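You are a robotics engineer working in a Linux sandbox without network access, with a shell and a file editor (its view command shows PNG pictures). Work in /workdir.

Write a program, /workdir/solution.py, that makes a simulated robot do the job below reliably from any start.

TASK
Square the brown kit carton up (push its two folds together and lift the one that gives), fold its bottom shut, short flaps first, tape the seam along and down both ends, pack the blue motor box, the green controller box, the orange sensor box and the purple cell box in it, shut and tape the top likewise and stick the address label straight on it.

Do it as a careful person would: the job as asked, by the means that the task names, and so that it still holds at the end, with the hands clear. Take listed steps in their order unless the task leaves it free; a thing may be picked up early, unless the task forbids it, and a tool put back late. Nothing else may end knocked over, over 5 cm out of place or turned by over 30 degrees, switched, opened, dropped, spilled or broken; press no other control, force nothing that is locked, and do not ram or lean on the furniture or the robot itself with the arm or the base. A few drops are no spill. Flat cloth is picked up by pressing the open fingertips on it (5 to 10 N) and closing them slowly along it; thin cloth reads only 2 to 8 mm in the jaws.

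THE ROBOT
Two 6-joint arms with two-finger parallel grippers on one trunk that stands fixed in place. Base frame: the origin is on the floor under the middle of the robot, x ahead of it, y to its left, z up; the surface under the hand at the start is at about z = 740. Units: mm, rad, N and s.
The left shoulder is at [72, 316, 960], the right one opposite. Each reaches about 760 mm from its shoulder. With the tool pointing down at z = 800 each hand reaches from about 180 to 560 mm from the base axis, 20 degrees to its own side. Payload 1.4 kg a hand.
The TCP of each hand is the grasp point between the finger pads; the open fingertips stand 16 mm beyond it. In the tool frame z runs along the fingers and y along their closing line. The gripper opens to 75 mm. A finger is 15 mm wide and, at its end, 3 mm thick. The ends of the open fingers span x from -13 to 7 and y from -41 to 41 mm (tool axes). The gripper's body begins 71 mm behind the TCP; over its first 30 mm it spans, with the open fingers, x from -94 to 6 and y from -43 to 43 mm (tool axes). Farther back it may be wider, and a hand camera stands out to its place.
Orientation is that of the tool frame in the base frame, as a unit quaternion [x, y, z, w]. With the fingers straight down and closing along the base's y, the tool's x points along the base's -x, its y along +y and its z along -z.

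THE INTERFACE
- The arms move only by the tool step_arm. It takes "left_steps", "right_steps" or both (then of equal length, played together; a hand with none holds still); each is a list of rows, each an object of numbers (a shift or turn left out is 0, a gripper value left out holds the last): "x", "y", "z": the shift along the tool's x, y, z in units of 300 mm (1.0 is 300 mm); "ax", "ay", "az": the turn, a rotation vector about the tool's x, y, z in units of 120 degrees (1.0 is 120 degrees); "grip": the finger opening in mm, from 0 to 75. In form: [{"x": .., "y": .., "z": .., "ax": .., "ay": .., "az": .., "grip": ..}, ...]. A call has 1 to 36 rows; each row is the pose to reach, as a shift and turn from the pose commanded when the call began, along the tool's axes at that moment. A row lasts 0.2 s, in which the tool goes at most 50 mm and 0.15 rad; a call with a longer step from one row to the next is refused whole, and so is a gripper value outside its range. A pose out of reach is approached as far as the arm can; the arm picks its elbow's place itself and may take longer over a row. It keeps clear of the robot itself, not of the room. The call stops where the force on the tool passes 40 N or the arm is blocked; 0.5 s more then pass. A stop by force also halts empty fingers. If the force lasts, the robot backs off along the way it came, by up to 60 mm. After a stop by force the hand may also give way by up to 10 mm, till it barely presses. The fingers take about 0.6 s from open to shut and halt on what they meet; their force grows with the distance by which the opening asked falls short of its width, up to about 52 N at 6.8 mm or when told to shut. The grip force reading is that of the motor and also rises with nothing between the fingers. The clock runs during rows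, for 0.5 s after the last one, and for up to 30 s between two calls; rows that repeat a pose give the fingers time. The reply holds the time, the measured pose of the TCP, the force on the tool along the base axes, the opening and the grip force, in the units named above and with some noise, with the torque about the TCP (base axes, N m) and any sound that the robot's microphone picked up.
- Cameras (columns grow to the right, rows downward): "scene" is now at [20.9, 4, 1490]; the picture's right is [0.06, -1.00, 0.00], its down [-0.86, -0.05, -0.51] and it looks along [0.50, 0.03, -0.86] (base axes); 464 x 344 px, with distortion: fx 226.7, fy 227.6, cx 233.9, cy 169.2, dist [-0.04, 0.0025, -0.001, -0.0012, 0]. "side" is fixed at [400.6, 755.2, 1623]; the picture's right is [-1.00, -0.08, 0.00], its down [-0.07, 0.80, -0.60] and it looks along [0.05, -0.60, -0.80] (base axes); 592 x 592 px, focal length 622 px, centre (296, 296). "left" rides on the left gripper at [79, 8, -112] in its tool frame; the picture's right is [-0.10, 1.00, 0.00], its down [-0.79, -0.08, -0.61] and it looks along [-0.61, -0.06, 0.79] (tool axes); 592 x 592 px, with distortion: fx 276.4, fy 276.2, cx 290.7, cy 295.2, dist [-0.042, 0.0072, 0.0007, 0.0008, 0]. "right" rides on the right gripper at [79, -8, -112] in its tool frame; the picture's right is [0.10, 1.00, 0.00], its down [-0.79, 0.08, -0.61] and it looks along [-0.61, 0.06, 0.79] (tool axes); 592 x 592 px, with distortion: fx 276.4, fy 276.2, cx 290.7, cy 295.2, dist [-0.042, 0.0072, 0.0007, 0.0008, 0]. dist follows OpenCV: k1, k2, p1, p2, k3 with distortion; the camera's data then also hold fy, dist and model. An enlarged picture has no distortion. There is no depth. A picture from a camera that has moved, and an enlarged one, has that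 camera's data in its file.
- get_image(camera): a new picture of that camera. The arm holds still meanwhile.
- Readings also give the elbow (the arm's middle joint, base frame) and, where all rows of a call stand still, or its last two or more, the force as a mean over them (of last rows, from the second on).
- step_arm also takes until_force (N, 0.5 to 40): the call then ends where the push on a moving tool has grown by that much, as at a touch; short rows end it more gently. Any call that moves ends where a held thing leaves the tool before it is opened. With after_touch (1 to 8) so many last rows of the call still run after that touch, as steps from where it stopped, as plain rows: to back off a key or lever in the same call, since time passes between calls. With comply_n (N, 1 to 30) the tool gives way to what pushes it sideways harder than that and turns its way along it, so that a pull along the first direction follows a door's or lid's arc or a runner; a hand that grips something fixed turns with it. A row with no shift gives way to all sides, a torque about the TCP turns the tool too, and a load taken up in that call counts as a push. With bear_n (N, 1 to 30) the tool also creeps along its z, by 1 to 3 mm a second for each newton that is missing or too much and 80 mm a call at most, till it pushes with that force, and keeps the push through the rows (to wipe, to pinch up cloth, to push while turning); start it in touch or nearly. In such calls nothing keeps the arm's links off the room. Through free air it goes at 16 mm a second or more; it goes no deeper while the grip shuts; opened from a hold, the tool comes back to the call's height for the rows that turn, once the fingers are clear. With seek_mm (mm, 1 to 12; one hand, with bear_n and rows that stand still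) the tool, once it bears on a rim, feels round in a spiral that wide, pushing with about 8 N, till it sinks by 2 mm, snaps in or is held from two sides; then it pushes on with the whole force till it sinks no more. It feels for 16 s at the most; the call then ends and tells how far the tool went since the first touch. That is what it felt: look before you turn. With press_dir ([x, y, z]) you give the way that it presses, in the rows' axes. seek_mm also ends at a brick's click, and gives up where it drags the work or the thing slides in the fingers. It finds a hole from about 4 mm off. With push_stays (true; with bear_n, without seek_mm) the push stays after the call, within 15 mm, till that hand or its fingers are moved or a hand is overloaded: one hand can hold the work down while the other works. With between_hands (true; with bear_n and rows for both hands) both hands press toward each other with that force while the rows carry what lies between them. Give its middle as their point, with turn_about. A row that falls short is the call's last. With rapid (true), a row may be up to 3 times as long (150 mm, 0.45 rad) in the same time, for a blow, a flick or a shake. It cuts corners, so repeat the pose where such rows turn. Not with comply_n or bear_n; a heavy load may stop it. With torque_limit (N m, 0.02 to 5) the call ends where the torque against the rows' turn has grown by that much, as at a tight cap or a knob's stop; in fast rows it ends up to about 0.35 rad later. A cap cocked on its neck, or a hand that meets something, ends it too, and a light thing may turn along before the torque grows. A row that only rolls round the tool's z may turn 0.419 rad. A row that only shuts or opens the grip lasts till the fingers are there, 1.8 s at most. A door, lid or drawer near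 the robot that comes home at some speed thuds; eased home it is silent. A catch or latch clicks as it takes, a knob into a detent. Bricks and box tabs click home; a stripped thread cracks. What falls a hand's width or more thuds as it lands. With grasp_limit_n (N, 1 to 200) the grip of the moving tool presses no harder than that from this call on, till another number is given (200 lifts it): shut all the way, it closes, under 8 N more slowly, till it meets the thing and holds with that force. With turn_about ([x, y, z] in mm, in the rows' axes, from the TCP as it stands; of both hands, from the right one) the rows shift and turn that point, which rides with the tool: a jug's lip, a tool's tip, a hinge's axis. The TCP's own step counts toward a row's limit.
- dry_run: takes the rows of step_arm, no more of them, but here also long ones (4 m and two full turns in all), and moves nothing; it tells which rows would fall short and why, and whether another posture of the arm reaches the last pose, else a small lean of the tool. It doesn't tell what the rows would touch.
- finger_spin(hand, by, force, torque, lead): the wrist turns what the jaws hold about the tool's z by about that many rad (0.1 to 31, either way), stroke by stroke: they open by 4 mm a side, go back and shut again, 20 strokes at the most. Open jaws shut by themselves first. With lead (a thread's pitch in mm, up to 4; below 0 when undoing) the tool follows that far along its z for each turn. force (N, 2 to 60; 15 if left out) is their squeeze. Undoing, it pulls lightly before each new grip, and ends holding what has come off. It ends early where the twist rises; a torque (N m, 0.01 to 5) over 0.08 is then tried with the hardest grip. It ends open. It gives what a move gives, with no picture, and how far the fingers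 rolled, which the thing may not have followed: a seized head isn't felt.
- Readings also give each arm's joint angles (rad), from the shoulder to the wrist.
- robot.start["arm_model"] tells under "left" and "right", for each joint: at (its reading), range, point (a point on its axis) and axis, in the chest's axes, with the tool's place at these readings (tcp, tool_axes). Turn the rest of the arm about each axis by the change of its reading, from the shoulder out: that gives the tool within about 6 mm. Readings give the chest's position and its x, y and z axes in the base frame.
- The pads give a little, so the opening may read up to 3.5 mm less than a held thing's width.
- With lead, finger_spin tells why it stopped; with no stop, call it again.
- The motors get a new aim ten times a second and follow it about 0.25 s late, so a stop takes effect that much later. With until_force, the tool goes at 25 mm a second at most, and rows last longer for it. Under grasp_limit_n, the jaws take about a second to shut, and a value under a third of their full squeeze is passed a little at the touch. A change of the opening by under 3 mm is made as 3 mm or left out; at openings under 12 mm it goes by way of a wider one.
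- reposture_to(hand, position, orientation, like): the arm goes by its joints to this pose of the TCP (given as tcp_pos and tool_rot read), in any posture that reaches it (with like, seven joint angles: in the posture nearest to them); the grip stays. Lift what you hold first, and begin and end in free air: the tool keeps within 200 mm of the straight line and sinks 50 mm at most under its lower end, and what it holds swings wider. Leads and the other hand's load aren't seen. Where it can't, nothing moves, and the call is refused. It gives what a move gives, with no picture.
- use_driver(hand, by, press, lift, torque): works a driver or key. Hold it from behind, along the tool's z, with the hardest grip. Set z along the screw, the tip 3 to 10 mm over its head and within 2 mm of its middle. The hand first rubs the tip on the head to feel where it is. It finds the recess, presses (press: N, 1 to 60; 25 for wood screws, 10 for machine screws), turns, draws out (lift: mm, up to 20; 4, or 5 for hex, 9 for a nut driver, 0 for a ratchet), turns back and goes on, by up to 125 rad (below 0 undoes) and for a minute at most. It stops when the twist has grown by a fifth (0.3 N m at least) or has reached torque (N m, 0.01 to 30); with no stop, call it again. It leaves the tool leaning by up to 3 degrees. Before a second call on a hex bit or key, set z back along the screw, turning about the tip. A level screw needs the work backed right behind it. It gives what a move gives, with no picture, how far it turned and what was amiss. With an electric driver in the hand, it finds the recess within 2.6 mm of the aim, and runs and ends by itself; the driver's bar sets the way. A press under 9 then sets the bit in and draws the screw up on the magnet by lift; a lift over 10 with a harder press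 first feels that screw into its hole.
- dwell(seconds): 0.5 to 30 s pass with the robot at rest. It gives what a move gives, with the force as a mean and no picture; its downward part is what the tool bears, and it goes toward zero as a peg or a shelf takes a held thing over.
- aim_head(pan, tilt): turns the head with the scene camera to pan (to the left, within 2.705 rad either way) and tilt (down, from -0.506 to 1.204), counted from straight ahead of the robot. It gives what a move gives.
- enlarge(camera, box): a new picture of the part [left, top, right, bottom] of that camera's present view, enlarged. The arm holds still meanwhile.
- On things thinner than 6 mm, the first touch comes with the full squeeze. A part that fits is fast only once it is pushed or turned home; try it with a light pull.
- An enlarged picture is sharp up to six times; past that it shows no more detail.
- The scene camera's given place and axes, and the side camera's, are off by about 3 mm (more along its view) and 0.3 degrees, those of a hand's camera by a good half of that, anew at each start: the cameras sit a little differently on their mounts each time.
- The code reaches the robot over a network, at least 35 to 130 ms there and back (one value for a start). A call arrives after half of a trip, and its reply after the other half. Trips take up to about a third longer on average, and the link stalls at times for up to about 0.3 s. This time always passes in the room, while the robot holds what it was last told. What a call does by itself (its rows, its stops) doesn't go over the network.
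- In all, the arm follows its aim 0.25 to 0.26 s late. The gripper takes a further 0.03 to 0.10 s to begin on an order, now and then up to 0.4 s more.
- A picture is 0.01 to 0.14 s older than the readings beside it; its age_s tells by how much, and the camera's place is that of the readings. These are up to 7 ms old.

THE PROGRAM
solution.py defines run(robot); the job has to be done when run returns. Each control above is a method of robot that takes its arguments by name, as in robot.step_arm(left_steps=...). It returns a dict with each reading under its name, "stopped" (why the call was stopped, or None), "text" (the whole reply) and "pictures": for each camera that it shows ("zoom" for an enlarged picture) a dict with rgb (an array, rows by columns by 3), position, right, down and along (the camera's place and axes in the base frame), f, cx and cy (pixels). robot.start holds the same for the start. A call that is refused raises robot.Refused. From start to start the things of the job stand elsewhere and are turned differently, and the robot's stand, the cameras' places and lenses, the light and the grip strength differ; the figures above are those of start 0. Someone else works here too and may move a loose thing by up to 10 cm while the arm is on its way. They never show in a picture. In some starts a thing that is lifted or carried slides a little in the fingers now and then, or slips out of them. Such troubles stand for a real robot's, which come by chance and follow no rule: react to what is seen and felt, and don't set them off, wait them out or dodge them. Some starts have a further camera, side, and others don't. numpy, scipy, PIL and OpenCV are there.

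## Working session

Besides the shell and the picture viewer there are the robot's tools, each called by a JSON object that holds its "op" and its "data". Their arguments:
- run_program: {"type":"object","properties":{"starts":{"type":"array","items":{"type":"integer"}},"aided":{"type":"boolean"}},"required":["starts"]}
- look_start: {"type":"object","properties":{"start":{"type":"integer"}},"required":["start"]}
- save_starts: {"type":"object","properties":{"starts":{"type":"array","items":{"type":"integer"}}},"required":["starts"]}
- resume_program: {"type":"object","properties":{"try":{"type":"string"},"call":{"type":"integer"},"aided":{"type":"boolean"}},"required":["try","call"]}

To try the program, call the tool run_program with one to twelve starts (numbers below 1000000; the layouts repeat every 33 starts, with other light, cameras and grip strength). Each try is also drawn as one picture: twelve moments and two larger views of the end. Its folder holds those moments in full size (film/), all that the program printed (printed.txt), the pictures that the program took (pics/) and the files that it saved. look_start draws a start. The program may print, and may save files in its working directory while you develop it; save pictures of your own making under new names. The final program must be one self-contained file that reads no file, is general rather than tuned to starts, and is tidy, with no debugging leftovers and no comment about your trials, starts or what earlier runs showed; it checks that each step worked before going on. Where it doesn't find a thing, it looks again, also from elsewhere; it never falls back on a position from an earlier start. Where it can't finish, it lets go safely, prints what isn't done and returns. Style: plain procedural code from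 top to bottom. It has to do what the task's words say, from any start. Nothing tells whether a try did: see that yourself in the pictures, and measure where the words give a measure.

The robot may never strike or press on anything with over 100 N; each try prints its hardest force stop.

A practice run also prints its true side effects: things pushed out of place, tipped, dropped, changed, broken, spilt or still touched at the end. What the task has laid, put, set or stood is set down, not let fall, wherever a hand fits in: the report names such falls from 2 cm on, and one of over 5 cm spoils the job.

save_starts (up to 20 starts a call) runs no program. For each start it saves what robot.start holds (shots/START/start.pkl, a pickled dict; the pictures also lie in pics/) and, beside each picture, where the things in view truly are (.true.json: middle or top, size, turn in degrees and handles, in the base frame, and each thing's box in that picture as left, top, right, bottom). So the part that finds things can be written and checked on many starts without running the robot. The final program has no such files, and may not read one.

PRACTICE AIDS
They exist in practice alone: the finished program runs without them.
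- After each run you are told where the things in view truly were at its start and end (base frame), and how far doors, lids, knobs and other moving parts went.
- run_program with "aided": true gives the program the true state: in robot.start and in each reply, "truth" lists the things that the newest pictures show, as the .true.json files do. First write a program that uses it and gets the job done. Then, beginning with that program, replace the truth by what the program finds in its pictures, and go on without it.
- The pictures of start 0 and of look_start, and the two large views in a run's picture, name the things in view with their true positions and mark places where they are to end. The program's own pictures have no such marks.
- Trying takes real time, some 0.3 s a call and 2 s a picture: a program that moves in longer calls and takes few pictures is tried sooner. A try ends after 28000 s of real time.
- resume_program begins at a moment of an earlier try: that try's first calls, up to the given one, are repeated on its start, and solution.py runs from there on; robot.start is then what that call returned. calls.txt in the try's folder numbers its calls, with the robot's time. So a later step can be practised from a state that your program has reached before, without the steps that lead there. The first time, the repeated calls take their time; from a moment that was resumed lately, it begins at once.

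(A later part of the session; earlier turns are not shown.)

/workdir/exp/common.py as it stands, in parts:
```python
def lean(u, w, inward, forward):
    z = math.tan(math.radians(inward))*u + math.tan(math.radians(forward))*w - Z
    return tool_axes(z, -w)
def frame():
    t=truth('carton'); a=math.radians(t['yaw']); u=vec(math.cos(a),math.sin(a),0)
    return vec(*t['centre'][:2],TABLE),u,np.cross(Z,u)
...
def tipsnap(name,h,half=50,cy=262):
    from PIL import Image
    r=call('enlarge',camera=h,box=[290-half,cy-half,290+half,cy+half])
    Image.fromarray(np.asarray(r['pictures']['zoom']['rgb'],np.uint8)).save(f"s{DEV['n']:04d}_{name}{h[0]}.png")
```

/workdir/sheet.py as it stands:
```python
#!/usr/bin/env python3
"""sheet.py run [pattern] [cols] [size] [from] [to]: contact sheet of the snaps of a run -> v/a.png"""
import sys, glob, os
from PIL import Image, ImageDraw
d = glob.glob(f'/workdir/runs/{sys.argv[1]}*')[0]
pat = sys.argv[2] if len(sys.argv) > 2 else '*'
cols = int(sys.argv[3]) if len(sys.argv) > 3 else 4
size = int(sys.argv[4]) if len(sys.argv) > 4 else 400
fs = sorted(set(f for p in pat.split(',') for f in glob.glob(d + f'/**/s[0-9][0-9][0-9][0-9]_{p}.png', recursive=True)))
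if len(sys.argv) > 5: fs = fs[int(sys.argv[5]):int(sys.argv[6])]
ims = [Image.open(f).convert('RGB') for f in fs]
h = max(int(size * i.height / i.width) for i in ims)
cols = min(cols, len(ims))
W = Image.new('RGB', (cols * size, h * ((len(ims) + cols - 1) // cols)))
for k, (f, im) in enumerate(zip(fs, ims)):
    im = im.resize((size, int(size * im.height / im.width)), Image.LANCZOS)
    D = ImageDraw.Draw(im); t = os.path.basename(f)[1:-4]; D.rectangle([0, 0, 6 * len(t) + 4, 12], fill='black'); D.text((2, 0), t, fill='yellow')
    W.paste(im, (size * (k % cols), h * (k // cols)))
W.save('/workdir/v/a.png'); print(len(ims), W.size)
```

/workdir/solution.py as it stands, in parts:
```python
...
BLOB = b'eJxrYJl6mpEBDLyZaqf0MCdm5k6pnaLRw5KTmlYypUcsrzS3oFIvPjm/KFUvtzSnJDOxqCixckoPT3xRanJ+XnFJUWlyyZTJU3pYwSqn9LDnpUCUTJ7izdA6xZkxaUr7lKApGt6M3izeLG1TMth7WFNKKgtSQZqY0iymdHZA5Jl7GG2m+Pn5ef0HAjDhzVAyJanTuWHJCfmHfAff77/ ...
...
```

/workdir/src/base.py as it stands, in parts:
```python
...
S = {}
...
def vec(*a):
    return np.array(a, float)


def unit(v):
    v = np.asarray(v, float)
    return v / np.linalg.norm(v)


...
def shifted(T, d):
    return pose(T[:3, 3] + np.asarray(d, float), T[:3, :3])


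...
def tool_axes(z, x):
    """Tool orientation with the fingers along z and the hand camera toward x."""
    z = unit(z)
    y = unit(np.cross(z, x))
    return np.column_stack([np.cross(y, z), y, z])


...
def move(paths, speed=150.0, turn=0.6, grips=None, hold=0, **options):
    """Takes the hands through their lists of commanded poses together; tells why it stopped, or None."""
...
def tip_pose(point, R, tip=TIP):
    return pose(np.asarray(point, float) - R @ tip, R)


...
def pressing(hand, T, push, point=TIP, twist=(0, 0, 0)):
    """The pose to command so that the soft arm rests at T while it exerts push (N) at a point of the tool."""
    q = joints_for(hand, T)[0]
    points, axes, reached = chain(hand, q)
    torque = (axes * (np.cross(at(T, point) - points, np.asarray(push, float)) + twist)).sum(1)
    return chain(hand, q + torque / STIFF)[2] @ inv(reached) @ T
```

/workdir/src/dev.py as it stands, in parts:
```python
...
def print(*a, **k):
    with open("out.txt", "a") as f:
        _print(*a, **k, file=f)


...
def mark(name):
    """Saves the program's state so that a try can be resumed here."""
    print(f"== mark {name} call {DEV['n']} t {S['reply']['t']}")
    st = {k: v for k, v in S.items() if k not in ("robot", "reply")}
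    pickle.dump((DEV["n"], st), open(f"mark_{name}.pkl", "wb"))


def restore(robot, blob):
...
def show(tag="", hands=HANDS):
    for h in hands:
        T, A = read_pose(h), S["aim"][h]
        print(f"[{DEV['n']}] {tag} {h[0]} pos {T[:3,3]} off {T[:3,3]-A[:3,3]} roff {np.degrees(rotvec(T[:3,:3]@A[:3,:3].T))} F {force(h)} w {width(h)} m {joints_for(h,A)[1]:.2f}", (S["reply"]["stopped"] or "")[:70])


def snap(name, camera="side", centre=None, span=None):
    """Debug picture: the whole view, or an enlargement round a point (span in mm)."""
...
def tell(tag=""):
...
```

{"op": "resume_program", "data": {"try": "009_start45", "call": 2, "aided": true}}

```text
start 45: the program ran to its end; ended at 16 s after 13 calls; force stops 0; side effects: none; picture: runs/012_start45/film.png
truly, at the start (base frame, mm): brown kit carton middle [479.0, 34.0, 742.0], turned -90.0 degrees; blue motor box middle [431.0, 501.0, 762.0], turned -42.0 degrees; brown kit carton inside top [435.0, 34.0, 818.0], turned -90.0 degrees; green controller box middle [499.0, 429.0, 759.0], turned -49.0 degrees; orange sensor box middle [354.0, 425.0, 760.0], turned -51.0 degrees; purple cell box middle [424.0, 353.0, 759.0], turned -40.0 degrees; address label middle [529.0, -450.0, 815.0], turned -90.0 degrees; red tape gun middle [476.0, -295.0, 769.0], turned 0.0 degrees; label feeder middle [555.0, -450.0, 777.0], turned -90.0 degrees; brown kit carton right bottom flap middle [394.0, -151.0, 744.0], turned to -0.0 degrees (shut 90.0, open 0.0); order board middle [425.0, 425.0, 744.0], turned -45.0 degrees; brown kit carton back bottom flap middle [390.0, -116.0, 751.0], turned to 0.0 degrees (shut 90.0, open 0.0); brown kit carton right wall middle [479.0, -151.0, 744.0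], turned to 2.0 degrees (shut 90.0, open 0.0); brown kit carton back wall middle [479.0, -116.0, 751.0], turned to 178.0 degrees (shut 90.0, open 0.0); brown kit carton back top flap middle [568.0, -116.0, 751.0], turned to 0.0 degrees (shut 90.0, open 0.0)
truly, at the end (base frame, mm): brown kit carton middle [494.0, 120.0, 742.0], turned -91.0 degrees; blue motor box middle [431.0, 501.0, 762.0], turned -42.0 degrees; brown kit carton inside top [450.0, 121.0, 818.0], turned -91.0 degrees; green controller box middle [499.0, 429.0, 759.0], turned -49.0 degrees; orange sensor box middle [354.0, 425.0, 760.0], turned -51.0 degrees; purple cell box middle [424.0, 353.0, 759.0], turned -40.0 degrees; address label middle [529.0, -450.0, 815.0], turned -90.0 degrees; brown kit carton right wall middle [491.0, -65.0, 744.0], turned to 2.0 degrees (shut 90.0, open 0.0); brown kit carton left wall middle [495.0, 155.0, 748.0], turned to 2.0 degrees (shut 90.0, open 0.0); brown kit carton right bottom flap middle [407.0, -64.0, 744.0], turned to -0.1 degrees (shut 90.0, open 0.0); brown kit carton back wall middle [492.0, -30.0, 751.0], turned to 178.0 degrees (shut 90.0, open 0.0); brown kit carton left top flap middle [580.0, 154.0, 748.0], turned to 0.0 degrees (shut 90.0, open 0.0); brown kit carton left bottom flap middle [410.0, 157.0, 748.0], turned to 0.0 degrees (shut 90.0, open 0.0); brown kit carton back bottom flap middle [403.0, -28.0, 751.0], turned to 0.1 degrees (shut 90.0, open 0.0); brown kit carton back top flap middle [581.0, -31.0, 751.0], turned to 0.1 degrees (shut 90.0, open 0.0); brown kit carton front top flap middle [583.0, 119.0, 742.0], turned to 0.0 degrees (shut 90.0, open 0.0)
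truly, parts that move: brown kit carton right bottom flap turns from 90 (shut) to 0 (open) degrees: -0 at the start, -0.1 to -0 on the way, -0.1 at the end; brown kit carton back bottom flap turns from 90 (shut) to 0 (open) degrees: 0 at the start, 0 to 0.1 on the way, 0.1 at the end; brown kit carton right wall turns from 90 (shut) to 0 (open) degrees: 2 at the start, 2 to 2 on the way, 2 at the end; brown kit carton back wall turns from 90 (shut) to 0 (open) degrees: 178 at the start, 178 to 178 on the way, 178 at the end; brown kit carton back top flap turns from 90 (shut) to 0 (open) degrees: 0 at the start, 0 to 0.1 on the way, 0.1 at the end; brown kit carton left wall turns from 90 (shut) to 0 (open) degrees: 2 at the start, 2 to 2 on the way, 2 at the end; brown kit carton left bottom flap turns from 90 (shut) to 0 (open) degrees: 0 at the start, 0 to 0 on the way, 0 at the end; brown kit carton left top flap turns from 90 (shut) to 0 (open) degrees: 0 at the start, 0 to 0 on the way, 0 at the end
```

```bash
cd /workdir; cat runs/012*/out.txt | sed 's/ off.*F / F /; s/ w 0.0.*//'; ./sheet.py 012 'p*' 4 400
```

```text
variant 45 38 -1 -1
[5] set l pos [487.9 255.3 753.1] F [-7.1 -0.6  2.3]
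[5] set r pos [ 494.5 -152.8  756.7] F [-4.6  0.   1.4]
[6] push4 0 l pos [487.5 243.  749.4] F [-1.7  3.2  3.9]
[6] push4 0 r pos [ 496.2 -144.   756.8] F [-5.7 -3.6  0.4]
[6]  carton ([494.0, 124.0, 742.0], -89.0, 0) bw=178.0 lw=2.0 rw=2.0
[7] push15 0 l pos [490.9 239.2 751.4] F [ 4.5 14.6 -0.9]
[7] push15 0 r pos [ 494.8 -141.   757.5] F [ -2.9 -14.3   4. ]
[7]  carton ([496.0, 125.0, 742.0], -89.0, 0) bw=178.0 lw=2.0 rw=2.0
[10] push25 14 l pos [491.1 235.4 751.3] F [-4.  19.9  2.1]
[10] push25 14 r pos [ 491.4 -137.8  765.2] F [  0.3 -22.8  -2.5]
[10]  carton ([495.0, 125.0, 744.0], -90.0, 1) bw=178.0 lw=2.0 rw=2.0
[13] push35 20 l pos [492.3 231.5 752.5] F [ 3.  31.5 -0.3]
[13] push35 20 r pos [ 490.  -134.6  776.7] F [  6.9 -32.2  -1.6]
[13]  carton ([495.0, 126.0, 747.0], -90.0, 3) bw=178.0 lw=2.0 rw=2.0
== mark end call 15 t 15.3
6 (1600, 800)
```

View /workdir/v/a.png

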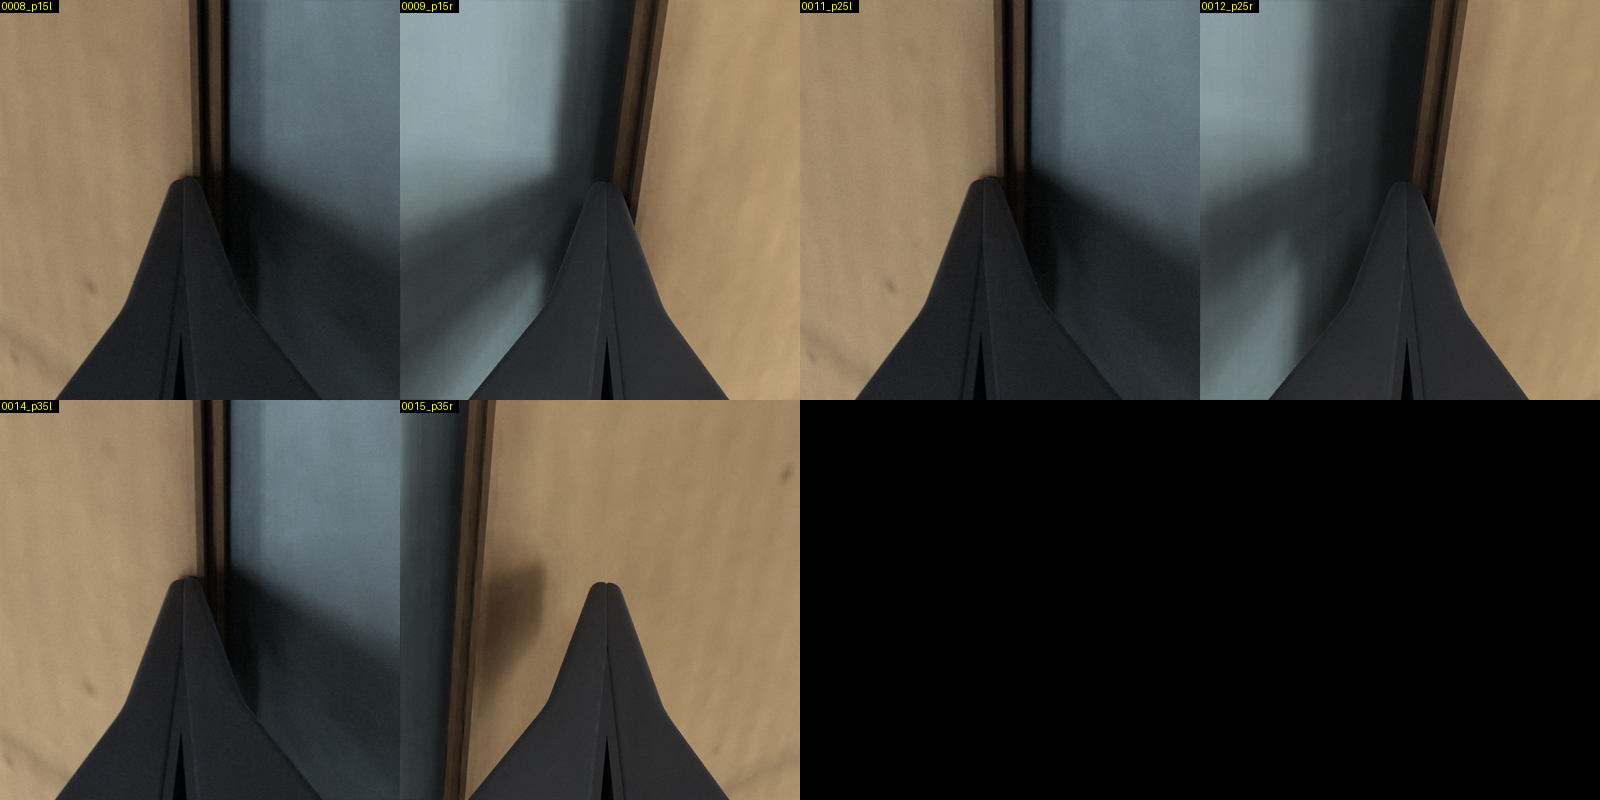

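```bash
cd /workdir; ls; cat src/base.py; cat src/dev.py; cat exp/common.py; cat mk.py
```

```text
exp
mk.py
pics
runs
sheet.py
shots
solution.py
src
start0
tab.py
tm.py
v
import math
import numpy as np
import cv2
from scipy.spatial.transform import Rotation

HANDS = ("left", "right")
SIDE = {"left": 1.0, "right": -1.0}
TABLE = 740.0
X, Y, Z = np.eye(3)
S = {}


class Trouble(Exception):
    """A step that cannot be finished."""


# ---------------------------------------------------------------- geometry

def vec(*a):
    return np.array(a, float)


def unit(v):
    v = np.asarray(v, float)
    return v / np.linalg.norm(v)


def rot(axis, deg):
    return Rotation.from_rotvec(unit(axis) * math.radians(deg)).as_matrix()


def rotvec(R):
    return Rotation.from_matrix(R).as_rotvec()


def pose(p, R=np.eye(3)):
    T = np.eye(4)
    T[:3, :3] = R
    T[:3, 3] = p
    return T


def inv(T):
    return pose(-T[:3, :3].T @ T[:3, 3], T[:3, :3].T)


def at(T, p):
    return np.asarray(p, float) @ T[:3, :3].T + T[:3, 3]


def shifted(T, d):
    return pose(T[:3, 3] + np.asarray(d, float), T[:3, :3])


def turned(T, point, axis, deg):
    R = rot(axis, deg)
    return pose(point + R @ (T[:3, 3] - point), R @ T[:3, :3])


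def tool_axes(z, x):
    """Tool orientation with the fingers along z and the hand camera toward x."""
    z = unit(z)
    y = unit(np.cross(z, x))
    return np.column_stack([np.cross(y, z), y, z])


def blend(A, B, t):
    w = rotvec(A[:3, :3].T @ B[:3, :3])
    return pose(A[:3, 3] + t * (B[:3, 3] - A[:3, 3]), A[:3, :3] @ Rotation.from_rotvec(w * t).as_matrix())


def gap(A, B):
    return np.linalg.norm(A[:3, 3] - B[:3, 3]), np.linalg.norm(rotvec(A[:3, :3].T @ B[:3, :3]))


# ---------------------------------------------------------------- kinematics

LOW = vec(-2.583, -1.536, 0.035, -1.536, 0.035, -2.059)
HIGH = vec(3.019, 2.059, 3.054, 1.536, 3.107, 2.059)
WRIST = vec(-44.0, 0.0, -166.3)
UPPER, FORE, FORE_BEND, NECK = 264.0, math.hypot(60, 245), math.atan2(60, 245), 74.0


def chain(hand, q):
    """Points and axes of the six joints, and the tool pose, for joint angles q."""
    s = SIDE[hand]
    points = np.array([[60, 0, 919], [80, 0, 960], [80, 0, 1224], [20, 0, 1469], [20, 0, 1543], [20, 0, 1543.0]])
    points[:, 1] = 300 * s
    axes = np.array([-s * Z, Y, Y, Y, -s * X, Y])
    T = pose([64, 133.7 * s, 1543], np.column_stack([X, s * Z, -s * Y]))
    for i in range(5, -1, -1):
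        R = Rotation.from_rotvec(axes[i] * q[i]).as_matrix()
        points[i + 1:] = (points[i + 1:] - points[i]) @ R.T + points[i]
        axes[i + 1:] = axes[i + 1:] @ R.T
        T = pose(R @ (T[:3, 3] - points[i]) + points[i], R @ T[:3, :3])
    return points, axes, T


def joints_for(hand, T):
    """Joint angles for a tool pose and their least distance from a limit in rad (below 0: out of reach)."""
    s = SIDE[hand]
    w = at(T, WRIST) - vec(60, 300 * s, 960)
    swing = math.atan2(w[1], w[0])
    c, n = math.cos(swing), math.sin(swing)
    R = np.array([[c, n, 0], [-n, c, 0], [0, 0, 1]]) @ T[:3, :3]
    z = R[:, 2]
    q5 = math.acos(max(-1, min(1, -s * z[1])))
    pitch = math.atan2(z[0], z[2])
    if pitch < -1.0:
        pitch += 2 * math.pi
    out = math.hypot(w[0], w[1]) - 20 - NECK * math.sin(pitch)
    up = w[2] - NECK * math.cos(pitch)
    d = math.hypot(out, up)
    bend = math.acos(max(-1, min(1, (d * d - UPPER ** 2 - FORE ** 2) / (2 * UPPER * FORE))))
    q2 = math.atan2(out, up) - math.atan2(FORE * math.sin(bend), UPPER + FORE * math.cos(bend))
    q3 = bend + FORE_BEND
    ref = vec(math.cos(pitch), 0, -math.sin(pitch))
    q6 = math.atan2(-s * np.cross(ref, R[:, 0]) @ z, ref @ R[:, 0])
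    q = vec(-s * swing, q2, q3, pitch - q2 - q3, q5, q6)
    margin = min((q - LOW).min(), (HIGH - q).min(), (UPPER + FORE - d) / 150)
    return q, margin


# ---------------------------------------------------------------- robot calls

def begin(robot):
    S["robot"] = robot
    S["reply"] = robot.start
    S["aim"] = {h: read_pose(h) for h in HANDS}


def read_pose(hand):
    r = S["reply"]
    return pose(r[hand + "_tcp_pos"], Rotation.from_quat(r[hand + "_tool_rot"]).as_matrix())


def read_joints(hand):
    return np.delete(np.array(S["reply"][hand + "_joint angles"], float), 2)


def force(hand):
    return np.array(S["reply"][hand + "_wrist_force"], float)


def width(hand):
    return S["reply"][hand + "_width"]


def call(name, **args):
    r = getattr(S["robot"], name)(**args)
    if "left_tcp_pos" in r:
        S["reply"] = r
    return r


def row_for(start, T, grip):
    D = inv(start) @ T
    row = dict(zip(("x", "y", "z"), map(float, D[:3, 3] / 300)))
    row.update(zip(("ax", "ay", "az"), map(float, rotvec(D[:3, :3]) / math.radians(120))))
    if grip is not None:
        row["grip"] = float(grip)
    return row


def move(paths, speed=150.0, turn=0.6, grips=None, hold=0, **options):
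    """Takes the hands through their lists of commanded poses together; tells why it stopped, or None."""
    paths = {h: ([p] if isinstance(p, np.ndarray) and p.ndim == 2 else list(p)) for h, p in paths.items()}
    grips = grips or {}
    for h in grips:
        paths.setdefault(h, [S["aim"][h]])
    count = max(len(p) for p in paths.values())
    rows = {h: [] for h in paths}
    last = {h: S["aim"][h] for h in paths}
    for k in range(count):
        goal = {h: p[min(k, len(p) - 1)] for h, p in paths.items()}
        gaps = [gap(last[h], goal[h]) for h in paths]
        n = max(1, math.ceil(max(max(d / min(speed * 0.2, 48), a / min(turn * 0.2, 0.145)) for d, a in gaps) - 1e-6))
        for h in paths:
            rows[h] += [blend(last[h], goal[h], (i + 1) / n) for i in range(n)]
        last = goal
    for h in paths:
        rows[h] += [last[h]] * hold
    total = len(next(iter(rows.values())))
    first = 0
    while first < total:
        end = first + 1
        while end < min(total, first + 36) and all(gap(S["aim"][h], rows[h][end])[1] < 2.0 for h in rows):
            end += 1
        steps = {h + "_steps": [row_for(S["aim"][h], T, grips.get(h)) for T in rows[h][first:end]] for h in rows}
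        r = call("step_arm", **steps, **options)
        for h in rows:
            S["aim"][h] = rows[h][end - 1]
        if r["stopped"]:
            for h in rows:
                S["aim"][h] = read_pose(h)
            return r["stopped"]
        first = end
    return None


TIP = vec(-3.0, 0.0, 16.0)


def tip_pose(point, R, tip=TIP):
    return pose(np.asarray(point, float) - R @ tip, R)


STIFF = vec(80, 80, 80, 10, 11, 10) * 1000


def pressing(hand, T, push, point=TIP, twist=(0, 0, 0)):
    """The pose to command so that the soft arm rests at T while it exerts push (N) at a point of the tool."""
    q = joints_for(hand, T)[0]
    points, axes, reached = chain(hand, q)
    torque = (axes * (np.cross(at(T, point) - points, np.asarray(push, float)) + twist)).sum(1)
    return chain(hand, q + torque / STIFF)[2] @ inv(reached) @ T


# ---------------------------------------------------------------- development only
import pickle, os, json, copy, time
np.set_printoptions(precision=1, suppress=True, linewidth=170)
_call = call
_print = print


def print(*a, **k):
    with open("out.txt", "a") as f:
        _print(*a, **k, file=f)


DEV = {"n": 0, "t0": time.time()}


def call(name, **args):
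    r = _call(name, **args)
    DEV["n"] += 1
    DEV["truth"] = r.get("truth", DEV.get("truth"))
    with open("log.txt", "a") as f:
        a = {k: (len(v) if k.endswith("steps") else v) for k, v in args.items()}
        keep = [l for l in r["text"].split("\n") if not l.startswith(("chest", "head", "left_elbow", "right_elbow"))]
        f.write(f"#{DEV['n']} {name} {a} real {time.time()-DEV['t0']:.1f} stopped={r.get('stopped')} | " + " | ".join(keep) + "\n")
    return r


_move = move


def move(*a, **k):
    out = _move(*a, **k)
    with open("rec.jsonl", "a") as f:
        r = S["reply"]
        f.write(json.dumps({"n": DEV["n"], "t": r["t"], "stop": out, "truth": r.get("truth"), **{h: {"aim": S["aim"][h].tolist(), "T": read_pose(h).tolist(), "q": read_joints(h).tolist(), "F": r[h + "_wrist_force"], "M": r[h + "_torque"], "w": width(h)} for h in HANDS}}) + "\n")
    return out


def mark(name):
    """Saves the program's state so that a try can be resumed here."""
    print(f"== mark {name} call {DEV['n']} t {S['reply']['t']}")
    st = {k: v for k, v in S.items() if k not in ("robot", "reply")}
    pickle.dump((DEV["n"], st), open(f"mark_{name}.pkl", "wb"))


def restore(robot, blob):
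    import base64, zlib
    n, st = pickle.loads(zlib.decompress(base64.b64decode(blob)))
    S.update(st)
    S["robot"] = robot
    S["reply"] = robot.start
    DEV["n"] = n


def show(tag="", hands=HANDS):
    for h in hands:
        T, A = read_pose(h), S["aim"][h]
        print(f"[{DEV['n']}] {tag} {h[0]} pos {T[:3,3]} off {T[:3,3]-A[:3,3]} roff {np.degrees(rotvec(T[:3,:3]@A[:3,:3].T))} F {force(h)} w {width(h)} m {joints_for(h,A)[1]:.2f}", (S["reply"]["stopped"] or "")[:70])


def snap(name, camera="side", centre=None, span=None):
    """Debug picture: the whole view, or an enlargement round a point (span in mm)."""
    from PIL import Image
    if centre is None:
        r = call("get_image", camera=camera)
        p = r["pictures"][camera]
    else:
        c = S.setdefault("devcams", {}).get(camera)
        if c is None or camera in HANDS:
            c = call("get_image", camera=camera)["pictures"][camera]
            c = S["devcams"][camera] = dict({k: v for k, v in c.items() if k != "rgb"}, shape=c["rgb"].shape)
        d = np.asarray(centre, float) - c["position"]
        z = d @ c["along"]
        u, v, half = c["cx"] + c["f"] * (d @ c["right"]) / z, c["cy"] + c["f"] * (d @ c["down"]) / z, c["f"] * span / z / 2
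        H, W = c["shape"][:2]
        hv = half * H / W
        r = call("enlarge", camera=camera, box=[int(max(0, u - half)), int(max(0, v - hv)), int(min(W, u + half)), int(min(H, v + hv))])
        p = r["pictures"]["zoom"]
    Image.fromarray(np.asarray(p["rgb"], np.uint8)).save(f"s{DEV['n']:04d}_{name}.png")
    return p


def truth(name=None):
    T = {t["name"].replace("brown kit ", ""): t for t in DEV.get("truth") or []}
    return T if name is None else T.get(name)


def tell(tag=""):
    T = truth()
    out = []
    for n, t in T.items():
        if "now" in t:
            if abs(t["now"]) > 0.95: out.append(f"{''.join(w[0] for w in n.split()[1:])}={t['now']:.1f}")
    c = T.get("carton")
    print(f"[{DEV['n']}] {tag} carton", c and (c["centre"], c["yaw"], c["tilt"]), " ".join(sorted(out)))


def start_no():
    return int(os.getcwd().split("start")[-1].split("_")[0])
def lean(u, w, inward, forward):
    z = math.tan(math.radians(inward))*u + math.tan(math.radians(forward))*w - Z
    return tool_axes(z, -w)
def frame():
    t=truth('carton'); a=math.radians(t['yaw']); u=vec(math.cos(a),math.sin(a),0)
    return vec(*t['centre'][:2],TABLE),u,np.cross(Z,u)
def ang():
    t=truth('carton right wall') or truth('carton left wall')
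    return t['now'] if t else 180-truth('carton back wall')['now']
def tipsnap(name,h,half=50,cy=262):
    from PIL import Image
    r=call('enlarge',camera=h,box=[290-half,cy-half,290+half,cy+half])
    Image.fromarray(np.asarray(r['pictures']['zoom']['rgb'],np.uint8)).save(f"s{DEV['n']:04d}_{name}{h[0]}.png")
#!/usr/bin/env python3
"""mk.py exp.py [try mark]: builds solution.py from src parts + an experiment; with a mark, embeds the saved state as BLOB."""
import sys, glob, base64, zlib, pickle, os
parts = [p for p in open('/workdir/src/ORDER').read().split()]
txt = ''.join(open('/workdir/src/' + p).read() for p in parts)
txt += open('/workdir/src/dev.py').read() + '\n' + open('/workdir/exp/common.py').read()
if len(sys.argv) > 2:
    d = glob.glob(f'/workdir/runs/{sys.argv[2]}*')[0]
    f = glob.glob(d + f'/**/mark_{sys.argv[3]}.pkl', recursive=True)[0]
    raw = open(f, 'rb').read()
    print('resume', os.path.basename(d), 'call', pickle.loads(raw)[0])
    txt += f'\nBLOB = {base64.b64encode(zlib.compress(raw))!r}\n'
else:
    txt += '\nBLOB = None\n'
txt += '\n' + open(sys.argv[1]).read()
compile(txt, 'solution.py', 'exec')
open('/workdir/solution.py', 'w').write(txt)
```

```bash
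cd /workdir; ls exp runs; cat exp/e4.py; ls -t exp | head -1 | xargs -I{} cat exp/{}; cat shots/12/pics/*scene*.true.json | head -150
```

```text
exp:
common.py
e1.py
e2.py
e2b.py
e3.py
e4.py

runs:
003_start0
004_start0
005_start0
006_start12
007_start12
008_start111
008_start12
008_start45
008_start78
009_start12
009_start45
010_start45
011_start45
012_start45
def run(robot):
    restore(robot,BLOB)
    for tl,tr,hl,hr in [(45,38,-1,-1)]:
        snap('x','side',vec(490,30,740),500); o,u,w=frame()
        L=tip_pose(o-122*u+hl*Z, lean(u,w,tl,0)); R=tip_pose(o+266*u+hr*Z, lean(u,w,-tr,0))
        move({'left':[shifted(L,30*Z),L],'right':[shifted(R,30*Z),R]},speed=100)
        print('variant',tl,tr,hl,hr); show('set')
        for f,up in ((4,0),(15,0),(25,14),(35,20)):
            st=move({'left':pressing('left',shifted(L,10*u),f*u-2*Z),'right':pressing('right',shifted(R,-8*u+up*Z),-f*u+(up>0)*Z)},speed=70); show(f'push{f} {up}'); tell()
            if f>4: tipsnap(f'p{f}','left');tipsnap(f'p{f}','right')
            if st or ang()>8: break
        mark('end')
def run(robot):
    restore(robot,BLOB)
    for tl,tr,hl,hr in [(45,38,-1,-1)]:
        snap('x','side',vec(490,30,740),500); o,u,w=frame()
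        L=tip_pose(o-122*u+hl*Z, lean(u,w,tl,0)); R=tip_pose(o+266*u+hr*Z, lean(u,w,-tr,0))
        move({'left':[shifted(L,30*Z),L],'right':[shifted(R,30*Z),R]},speed=100)
        print('variant',tl,tr,hl,hr); show('set')
        for f,up in ((4,0),(15,0),(25,14),(35,20)):
            st=move({'left':pressing('left',shifted(L,10*u),f*u-2*Z),'right':pressing('right',shifted(R,-8*u+up*Z),-f*u+(up>0)*Z)},speed=70); show(f'push{f} {up}'); tell()
            if f>4: tipsnap(f'p{f}','left');tipsnap(f'p{f}','right')
            if st or ang()>8: break
        mark('end')
{"time_s": 0.0, "things": [{"name": "brown kit carton", "centre": [479.0, 34.0, 742.0], "size": [220.0, 101.0, 4.0], "yaw": -90.0, "tilt": 0, "foot_top_z": [740.0, 743.0]}, {"name": "blue motor box", "centre": [431.0, 501.0, 762.0], "size": [50.0, 75.0, 28.0], "yaw": -42.0, "tilt": 0, "foot_top_z": [748.0, 776.0], "box": [75, 161, 103, 186]}, {"name": "brown kit carton inside", "top": [435.0, 34.0, 818.0], "size": [208.0, 138.0], "yaw": -90.0}, {"name": "green controller box", "centre": [499.0, 429.0, 759.0], "size": [54.0, 85.0, 22.0], "yaw": -49.0, "tilt": 0, "foot_top_z": [748.0, 770.0], "box": [103, 144, 129, 171]}, {"name": "orange sensor box", "centre": [354.0, 425.0, 760.0], "size": [45.0, 60.0, 24.0], "yaw": -51.0, "tilt": 0, "foot_top_z": [748.0, 772.0], "box": [94, 183, 116, 207]}, {"name": "purple cell box", "centre": [424.0, 353.0, 759.0], "size": [40.0, 62.0, 22.0], "yaw": -40.0, "tilt": 0, "foot_top_z": [748.0, 770.0], "box": [120, 166, 143, 187]}, {"name": "address label", "centre": [529.0, -450.0, 815.0], "size": [76.0, 114.0, 0.0], "yaw": -90.0, "tilt": 0, "foot_top_z": [814.0, 816.0], "box": [358, 131, 388, 161]}, {"name": "red tape gun", "centre": [476.0, -295.0, 769.0], "size": [307.0, 125.0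, 58.0], "yaw": 0.0, "tilt": 0, "foot_top_z": [740.0, 798.0], "handles": [[382.0, -312.0, 769.0]], "box": [304, 125, 344, 210]}, {"name": "order board", "centre": [425.0, 425.0, 744.0], "size": [200.0, 210.0, 8.0], "yaw": -45.0, "tilt": 0, "foot_top_z": [740.0, 748.0], "box": [73, 143, 154, 218]}, {"name": "label feeder", "centre": [555.0, -450.0, 777.0], "size": [120.0, 118.0, 75.0], "yaw": -90.0, "tilt": 0, "foot_top_z": [740.0, 815.0], "box": [343, 126, 387, 164]}, {"name": "brown kit carton right bottom flap", "centre": [394.0, -151.0, 744.0], "handles": [[364.0, -127.0, 744.0]], "moves": "turns", "axis": [0.0, 1.0, -0.03], "pivot": [432.0, -151.0, 744.0], "now": -0.0, "shut_open": [90.0, 0.0]}, {"name": "brown kit carton back bottom flap", "centre": [390.0, -116.0, 751.0], "handles": [[361.0, -151.0, 751.0]], "moves": "turns", "axis": [0.0, -1.0, 0.0], "pivot": [428.0, -116.0, 751.0], "now": 0.0, "shut_open": [90.0, 0.0], "box": [240, 179, 307, 201]}, {"name": "brown kit carton right wall", "centre": [479.0, -151.0, 744.0], "moves": "turns", "axis": [-1.0, 0.0, 0.0], "pivot": [479.0, -76.0, 743.0], "now": 2.0, "shut_open": [90.0, 0.0]}, {"name": "brown kit carton back wall", "centre": [479.0, -116.0, 751.0], "moves": "turns", "axis": [-1.0, 0.0, 0.0], "pivot": [479.0, -226.0, 749.0], "now": 178.0, "shut_open": [90.0, 0.0], "box": [239, 153, 305, 180]}, {"name": "brown kit carton back top flap", "centre": [568.0, -116.0, 751.0], "handles": [[598.0, -116.0, 751.0]], "moves": "turns", "axis": [0.0, 1.0, 0.0], "pivot": [530.0, -116.0, 751.0], "now": 0.0, "shut_open": [90.0, 0.0], "box": [241, 136, 301, 154]}]}
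```

View /workdir/start0/pics/000_side.png

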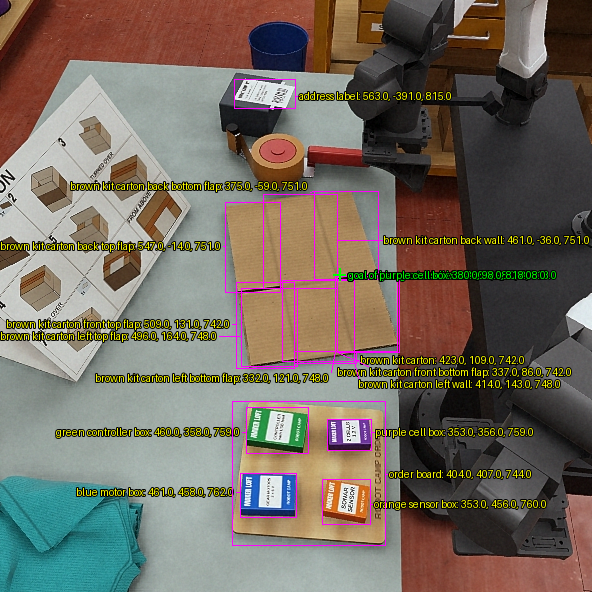

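```bash
cd /workdir; python3 -c "
import json
for t in json.load(open('shots/12/pics/000_side.true.json'))['things']: print(t)
"; cat runs/012_start45/out.txt; ls runs/012_start45 runs/012_start45/*/ | head -60
```

```text
{'name': 'brown kit carton', 'centre': [479.0, 34.0, 742.0], 'size': [220.0, 101.0, 4.0], 'yaw': -90.0, 'tilt': 0, 'foot_top_z': [740.0, 743.0], 'box': [198, 307, 283, 348]}
{'name': 'blue motor box', 'centre': [431.0, 501.0, 762.0], 'size': [50.0, 75.0, 28.0], 'yaw': -42.0, 'tilt': 0, 'foot_top_z': [748.0, 776.0], 'box': [407, 398, 449, 446]}
{'name': 'brown kit carton inside', 'top': [435.0, 34.0, 818.0], 'size': [208.0, 138.0], 'yaw': -90.0}
{'name': 'green controller box', 'centre': [499.0, 429.0, 759.0], 'size': [54.0, 85.0, 22.0], 'yaw': -49.0, 'tilt': 0, 'foot_top_z': [748.0, 770.0], 'box': [351, 395, 385, 447]}
{'name': 'orange sensor box', 'centre': [354.0, 425.0, 760.0], 'size': [45.0, 60.0, 24.0], 'yaw': -51.0, 'tilt': 0, 'foot_top_z': [748.0, 772.0], 'box': [402, 355, 431, 390]}
{'name': 'purple cell box', 'centre': [424.0, 353.0, 759.0], 'size': [40.0, 62.0, 22.0], 'yaw': -40.0, 'tilt': 0, 'foot_top_z': [748.0, 770.0], 'box': [348, 354, 376, 389]}
{'name': 'address label', 'centre': [529.0, -450.0, 815.0], 'size': [76.0, 114.0, 0.0], 'yaw': -90.0, 'tilt': 0, 'foot_top_z': [814.0, 816.0], 'box': [64, 189, 120, 217]}
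{'name': 'red tape gun', 'centre': [476.0, -295.0, 769.0], 'size': [307.0, 125.0, 58.0], 'yaw': 0.0, 'tilt': 0, 'foot_top_z': [740.0, 798.0], 'handles': [[382.0, -312.0, 769.0]], 'box': [76, 203, 196, 263]}
{'name': 'order board', 'centre': [425.0, 425.0, 744.0], 'size': [200.0, 210.0, 8.0], 'yaw': -45.0, 'tilt': 0, 'foot_top_z': [740.0, 748.0], 'box': [333, 354, 461, 454]}
{'name': 'label feeder', 'centre': [555.0, -450.0, 777.0], 'size': [120.0, 118.0, 75.0], 'yaw': -90.0, 'tilt': 0, 'foot_top_z': [740.0, 815.0], 'box': [50, 191, 118, 248]}
{'name': 'brown kit carton right bottom flap', 'centre': [394.0, -151.0, 744.0], 'handles': [[364.0, -127.0, 744.0]], 'moves': 'turns', 'axis': [0.0, 1.0, -0.03], 'pivot': [432.0, -151.0, 744.0], 'now': -0.0, 'shut_open': [90.0, 0.0]}
{'name': 'brown kit carton back bottom flap', 'centre': [390.0, -116.0, 751.0], 'handles': [[361.0, -151.0, 751.0]], 'moves': 'turns', 'axis': [0.0, -1.0, 0.0], 'pivot': [428.0, -116.0, 751.0], 'now': 0.0, 'shut_open': [90.0, 0.0], 'box': [181, 232, 261, 285]}
{'name': 'brown kit carton right wall', 'centre': [479.0, -151.0, 744.0], 'moves': 'turns', 'axis': [-1.0, 0.0, 0.0], 'pivot': [479.0, -76.0, 743.0], 'now': 2.0, 'shut_open': [90.0, 0.0]}
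{'name': 'brown kit carton back wall', 'centre': [479.0, -116.0, 751.0], 'moves': 'turns', 'axis': [-1.0, 0.0, 0.0], 'pivot': [479.0, -226.0, 749.0], 'now': 178.0, 'shut_open': [90.0, 0.0], 'box': [144, 244, 237, 308]}
{'name': 'brown kit carton back top flap', 'centre': [568.0, -116.0, 751.0], 'handles': [[598.0, -116.0, 751.0]], 'moves': 'turns', 'axis': [0.0, 1.0, 0.0], 'pivot': [530.0, -116.0, 751.0], 'now': 0.0, 'shut_open': [90.0, 0.0], 'box': [116, 262, 199, 324]}
variant 45 38 -1 -1
[5] set l pos [487.9 255.3 753.1] off [-0.8  0.1  2.8] roff [-0.2  0.1  0.1] F [-7.1 -0.6  2.3] w 0.0 m 0.33 
[5] set r pos [ 494.5 -152.8  756.7] off [-1.3  1.1  5.1] roff [-0.1  0.4 -0.1] F [-4.6  0.   1.4] w 0.0 m 0.38 
[6] push4 0 l pos [487.5 243.  749.4] off [ 2.7 10.6  1.6] roff [ 0.9 -0.4  0.8] F [-1.7  3.2  3.9] w 0.0 m 0.35 
[6] push4 0 r pos [ 496.2 -144.   756.8] off [  3.  -14.7  -1.2] roff [-1.8 -0.5 -0.7] F [-5.7 -3.6  0.4] w 0.0 m 0.38 
[6]  carton ([494.0, 124.0, 742.0], -89.0, 0) bw=178.0 lw=2.0 rw=2.0
[7] push15 0 l pos [490.9 239.2 751.4] off [ 14.6  47.7 -13.2] roff [ 8.  -3.7  1.8] F [ 4.5 14.6 -0.9] w 0.0 m 0.36 
[7] push15 0 r pos [ 494.8 -141.   757.5] off [ 11.6 -55.2 -20. ] roff [-9.5 -1.1 -3.2] F [ -2.9 -14.3   4. ] w 0.0 m 0.38 
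[7]  carton ([496.0, 125.0, 742.0], -89.0, 0) bw=178.0 lw=2.0 rw=2.0
[10] push25 14 l pos [491.1 235.4 751.3] off [ 24.   78.2 -30.3] roff [14.1 -6.9  2.8] F [-4.  19.9  2.1] w 0.0 m 0.36 
[10] push25 14 r pos [ 491.4 -137.8  765.2] off [ 20.6 -89.3 -50.4] roff [-17.1  -1.9  -5.6] F [  0.3 -22.8  -2.5] w 0.0 m 0.37 
[10]  carton ([495.0, 125.0, 744.0], -90.0, 1) bw=178.0 lw=2.0 rw=2.0
[13] push35 20 l pos [492.3 231.5 752.5] off [ 35.2 105.6 -47.4] roff [ 20.3 -10.8   3.5] F [ 3.  31.5 -0.3] w 0.0 m 0.36 
[13] push35 20 r pos [ 490.  -134.6  776.7] off [  35.4 -118.5  -66.2] roff [-23.7  -4.4  -8.9] F [  6.9 -32.2  -1.6] w 0.0 m 0.37 
[13]  carton ([495.0, 126.0, 747.0], -90.0, 3) bw=178.0 lw=2.0 rw=2.0
== mark end call 15 t 15.3
runs/012_start45:
calls.txt
film
film.png
log.txt
mark_end.pkl
out.txt
pics
printed.txt
rec.jsonl
s0004_x.png
s0008_p15l.png
s0009_p15r.png
s0011_p25l.png
s0012_p25r.png
s0014_p35l.png
s0015_p35r.png
solution.py

runs/012_start45/film/:
00_0s.png
01_0s.png
02_5s.png
03_5s.png
04_5s.png
05_11s.png
06_11s.png
07_16s.png
08_16s.png
09_16s.png
10_16s.png
11_16s.png

runs/012_start45/pics/:
004_side.json
004_side.png
005_zoom.json
005_zoom.png
010_zoom.json
010_zoom.png
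011_zoom.json
011_zoom.png
013_zoom.json
013_zoom.png
014_zoom.json
014_zoom.png
016_zoom.json
016_zoom.png
017_zoom.json
017_zoom.png
```

```bash
cd /workdir; cat > exp/e5.py <<'E'
def run(robot):
    restore(robot,BLOB)
    snap('x','side',vec(490,30,740),500); o,u,w=frame(); print(o,u)
    RL=tool_axes(math.tan(math.radians(25))*w-Z,-u)
    L=tip_pose(o+10*u-123*w+3*Z,RL)
    R=tip_pose(o+266*u-35*w+3*Z, lean(u,w,-30,0))
    move({'left':[shifted(S['aim']['left'],40*Z),shifted(L,40*Z),shifted(L,8*Z)],'right':[S['aim']['right'],shifted(R,30*Z),R]},speed=120)
    show('set'); tipsnap('a','left')
    move({'left':pressing('left',L,-12*Z)},speed=60); show('press',['left']); tipsnap('b','left')
    mark('held')
    d=unit(-250*u-88*w)
    for th,f in ((2,6),(6,6),(12,6),(20,6),(30,6)):
        a=math.radians(th)
        P=shifted(R,(150*math.cos(a)-150-6)*u+(150*math.sin(a)-5)*Z)
        move({'right':pressing('right',P,f*d+(th>2)*2*Z)},speed=60); show(f'th{th}',['right'])
        snap(f'th{th}','side',vec(450,30,760),450); tell()
    mark('end')
E
./mk.py exp/e5.py 009_start45 in
```

```text
resume 009_start45 call 2
```

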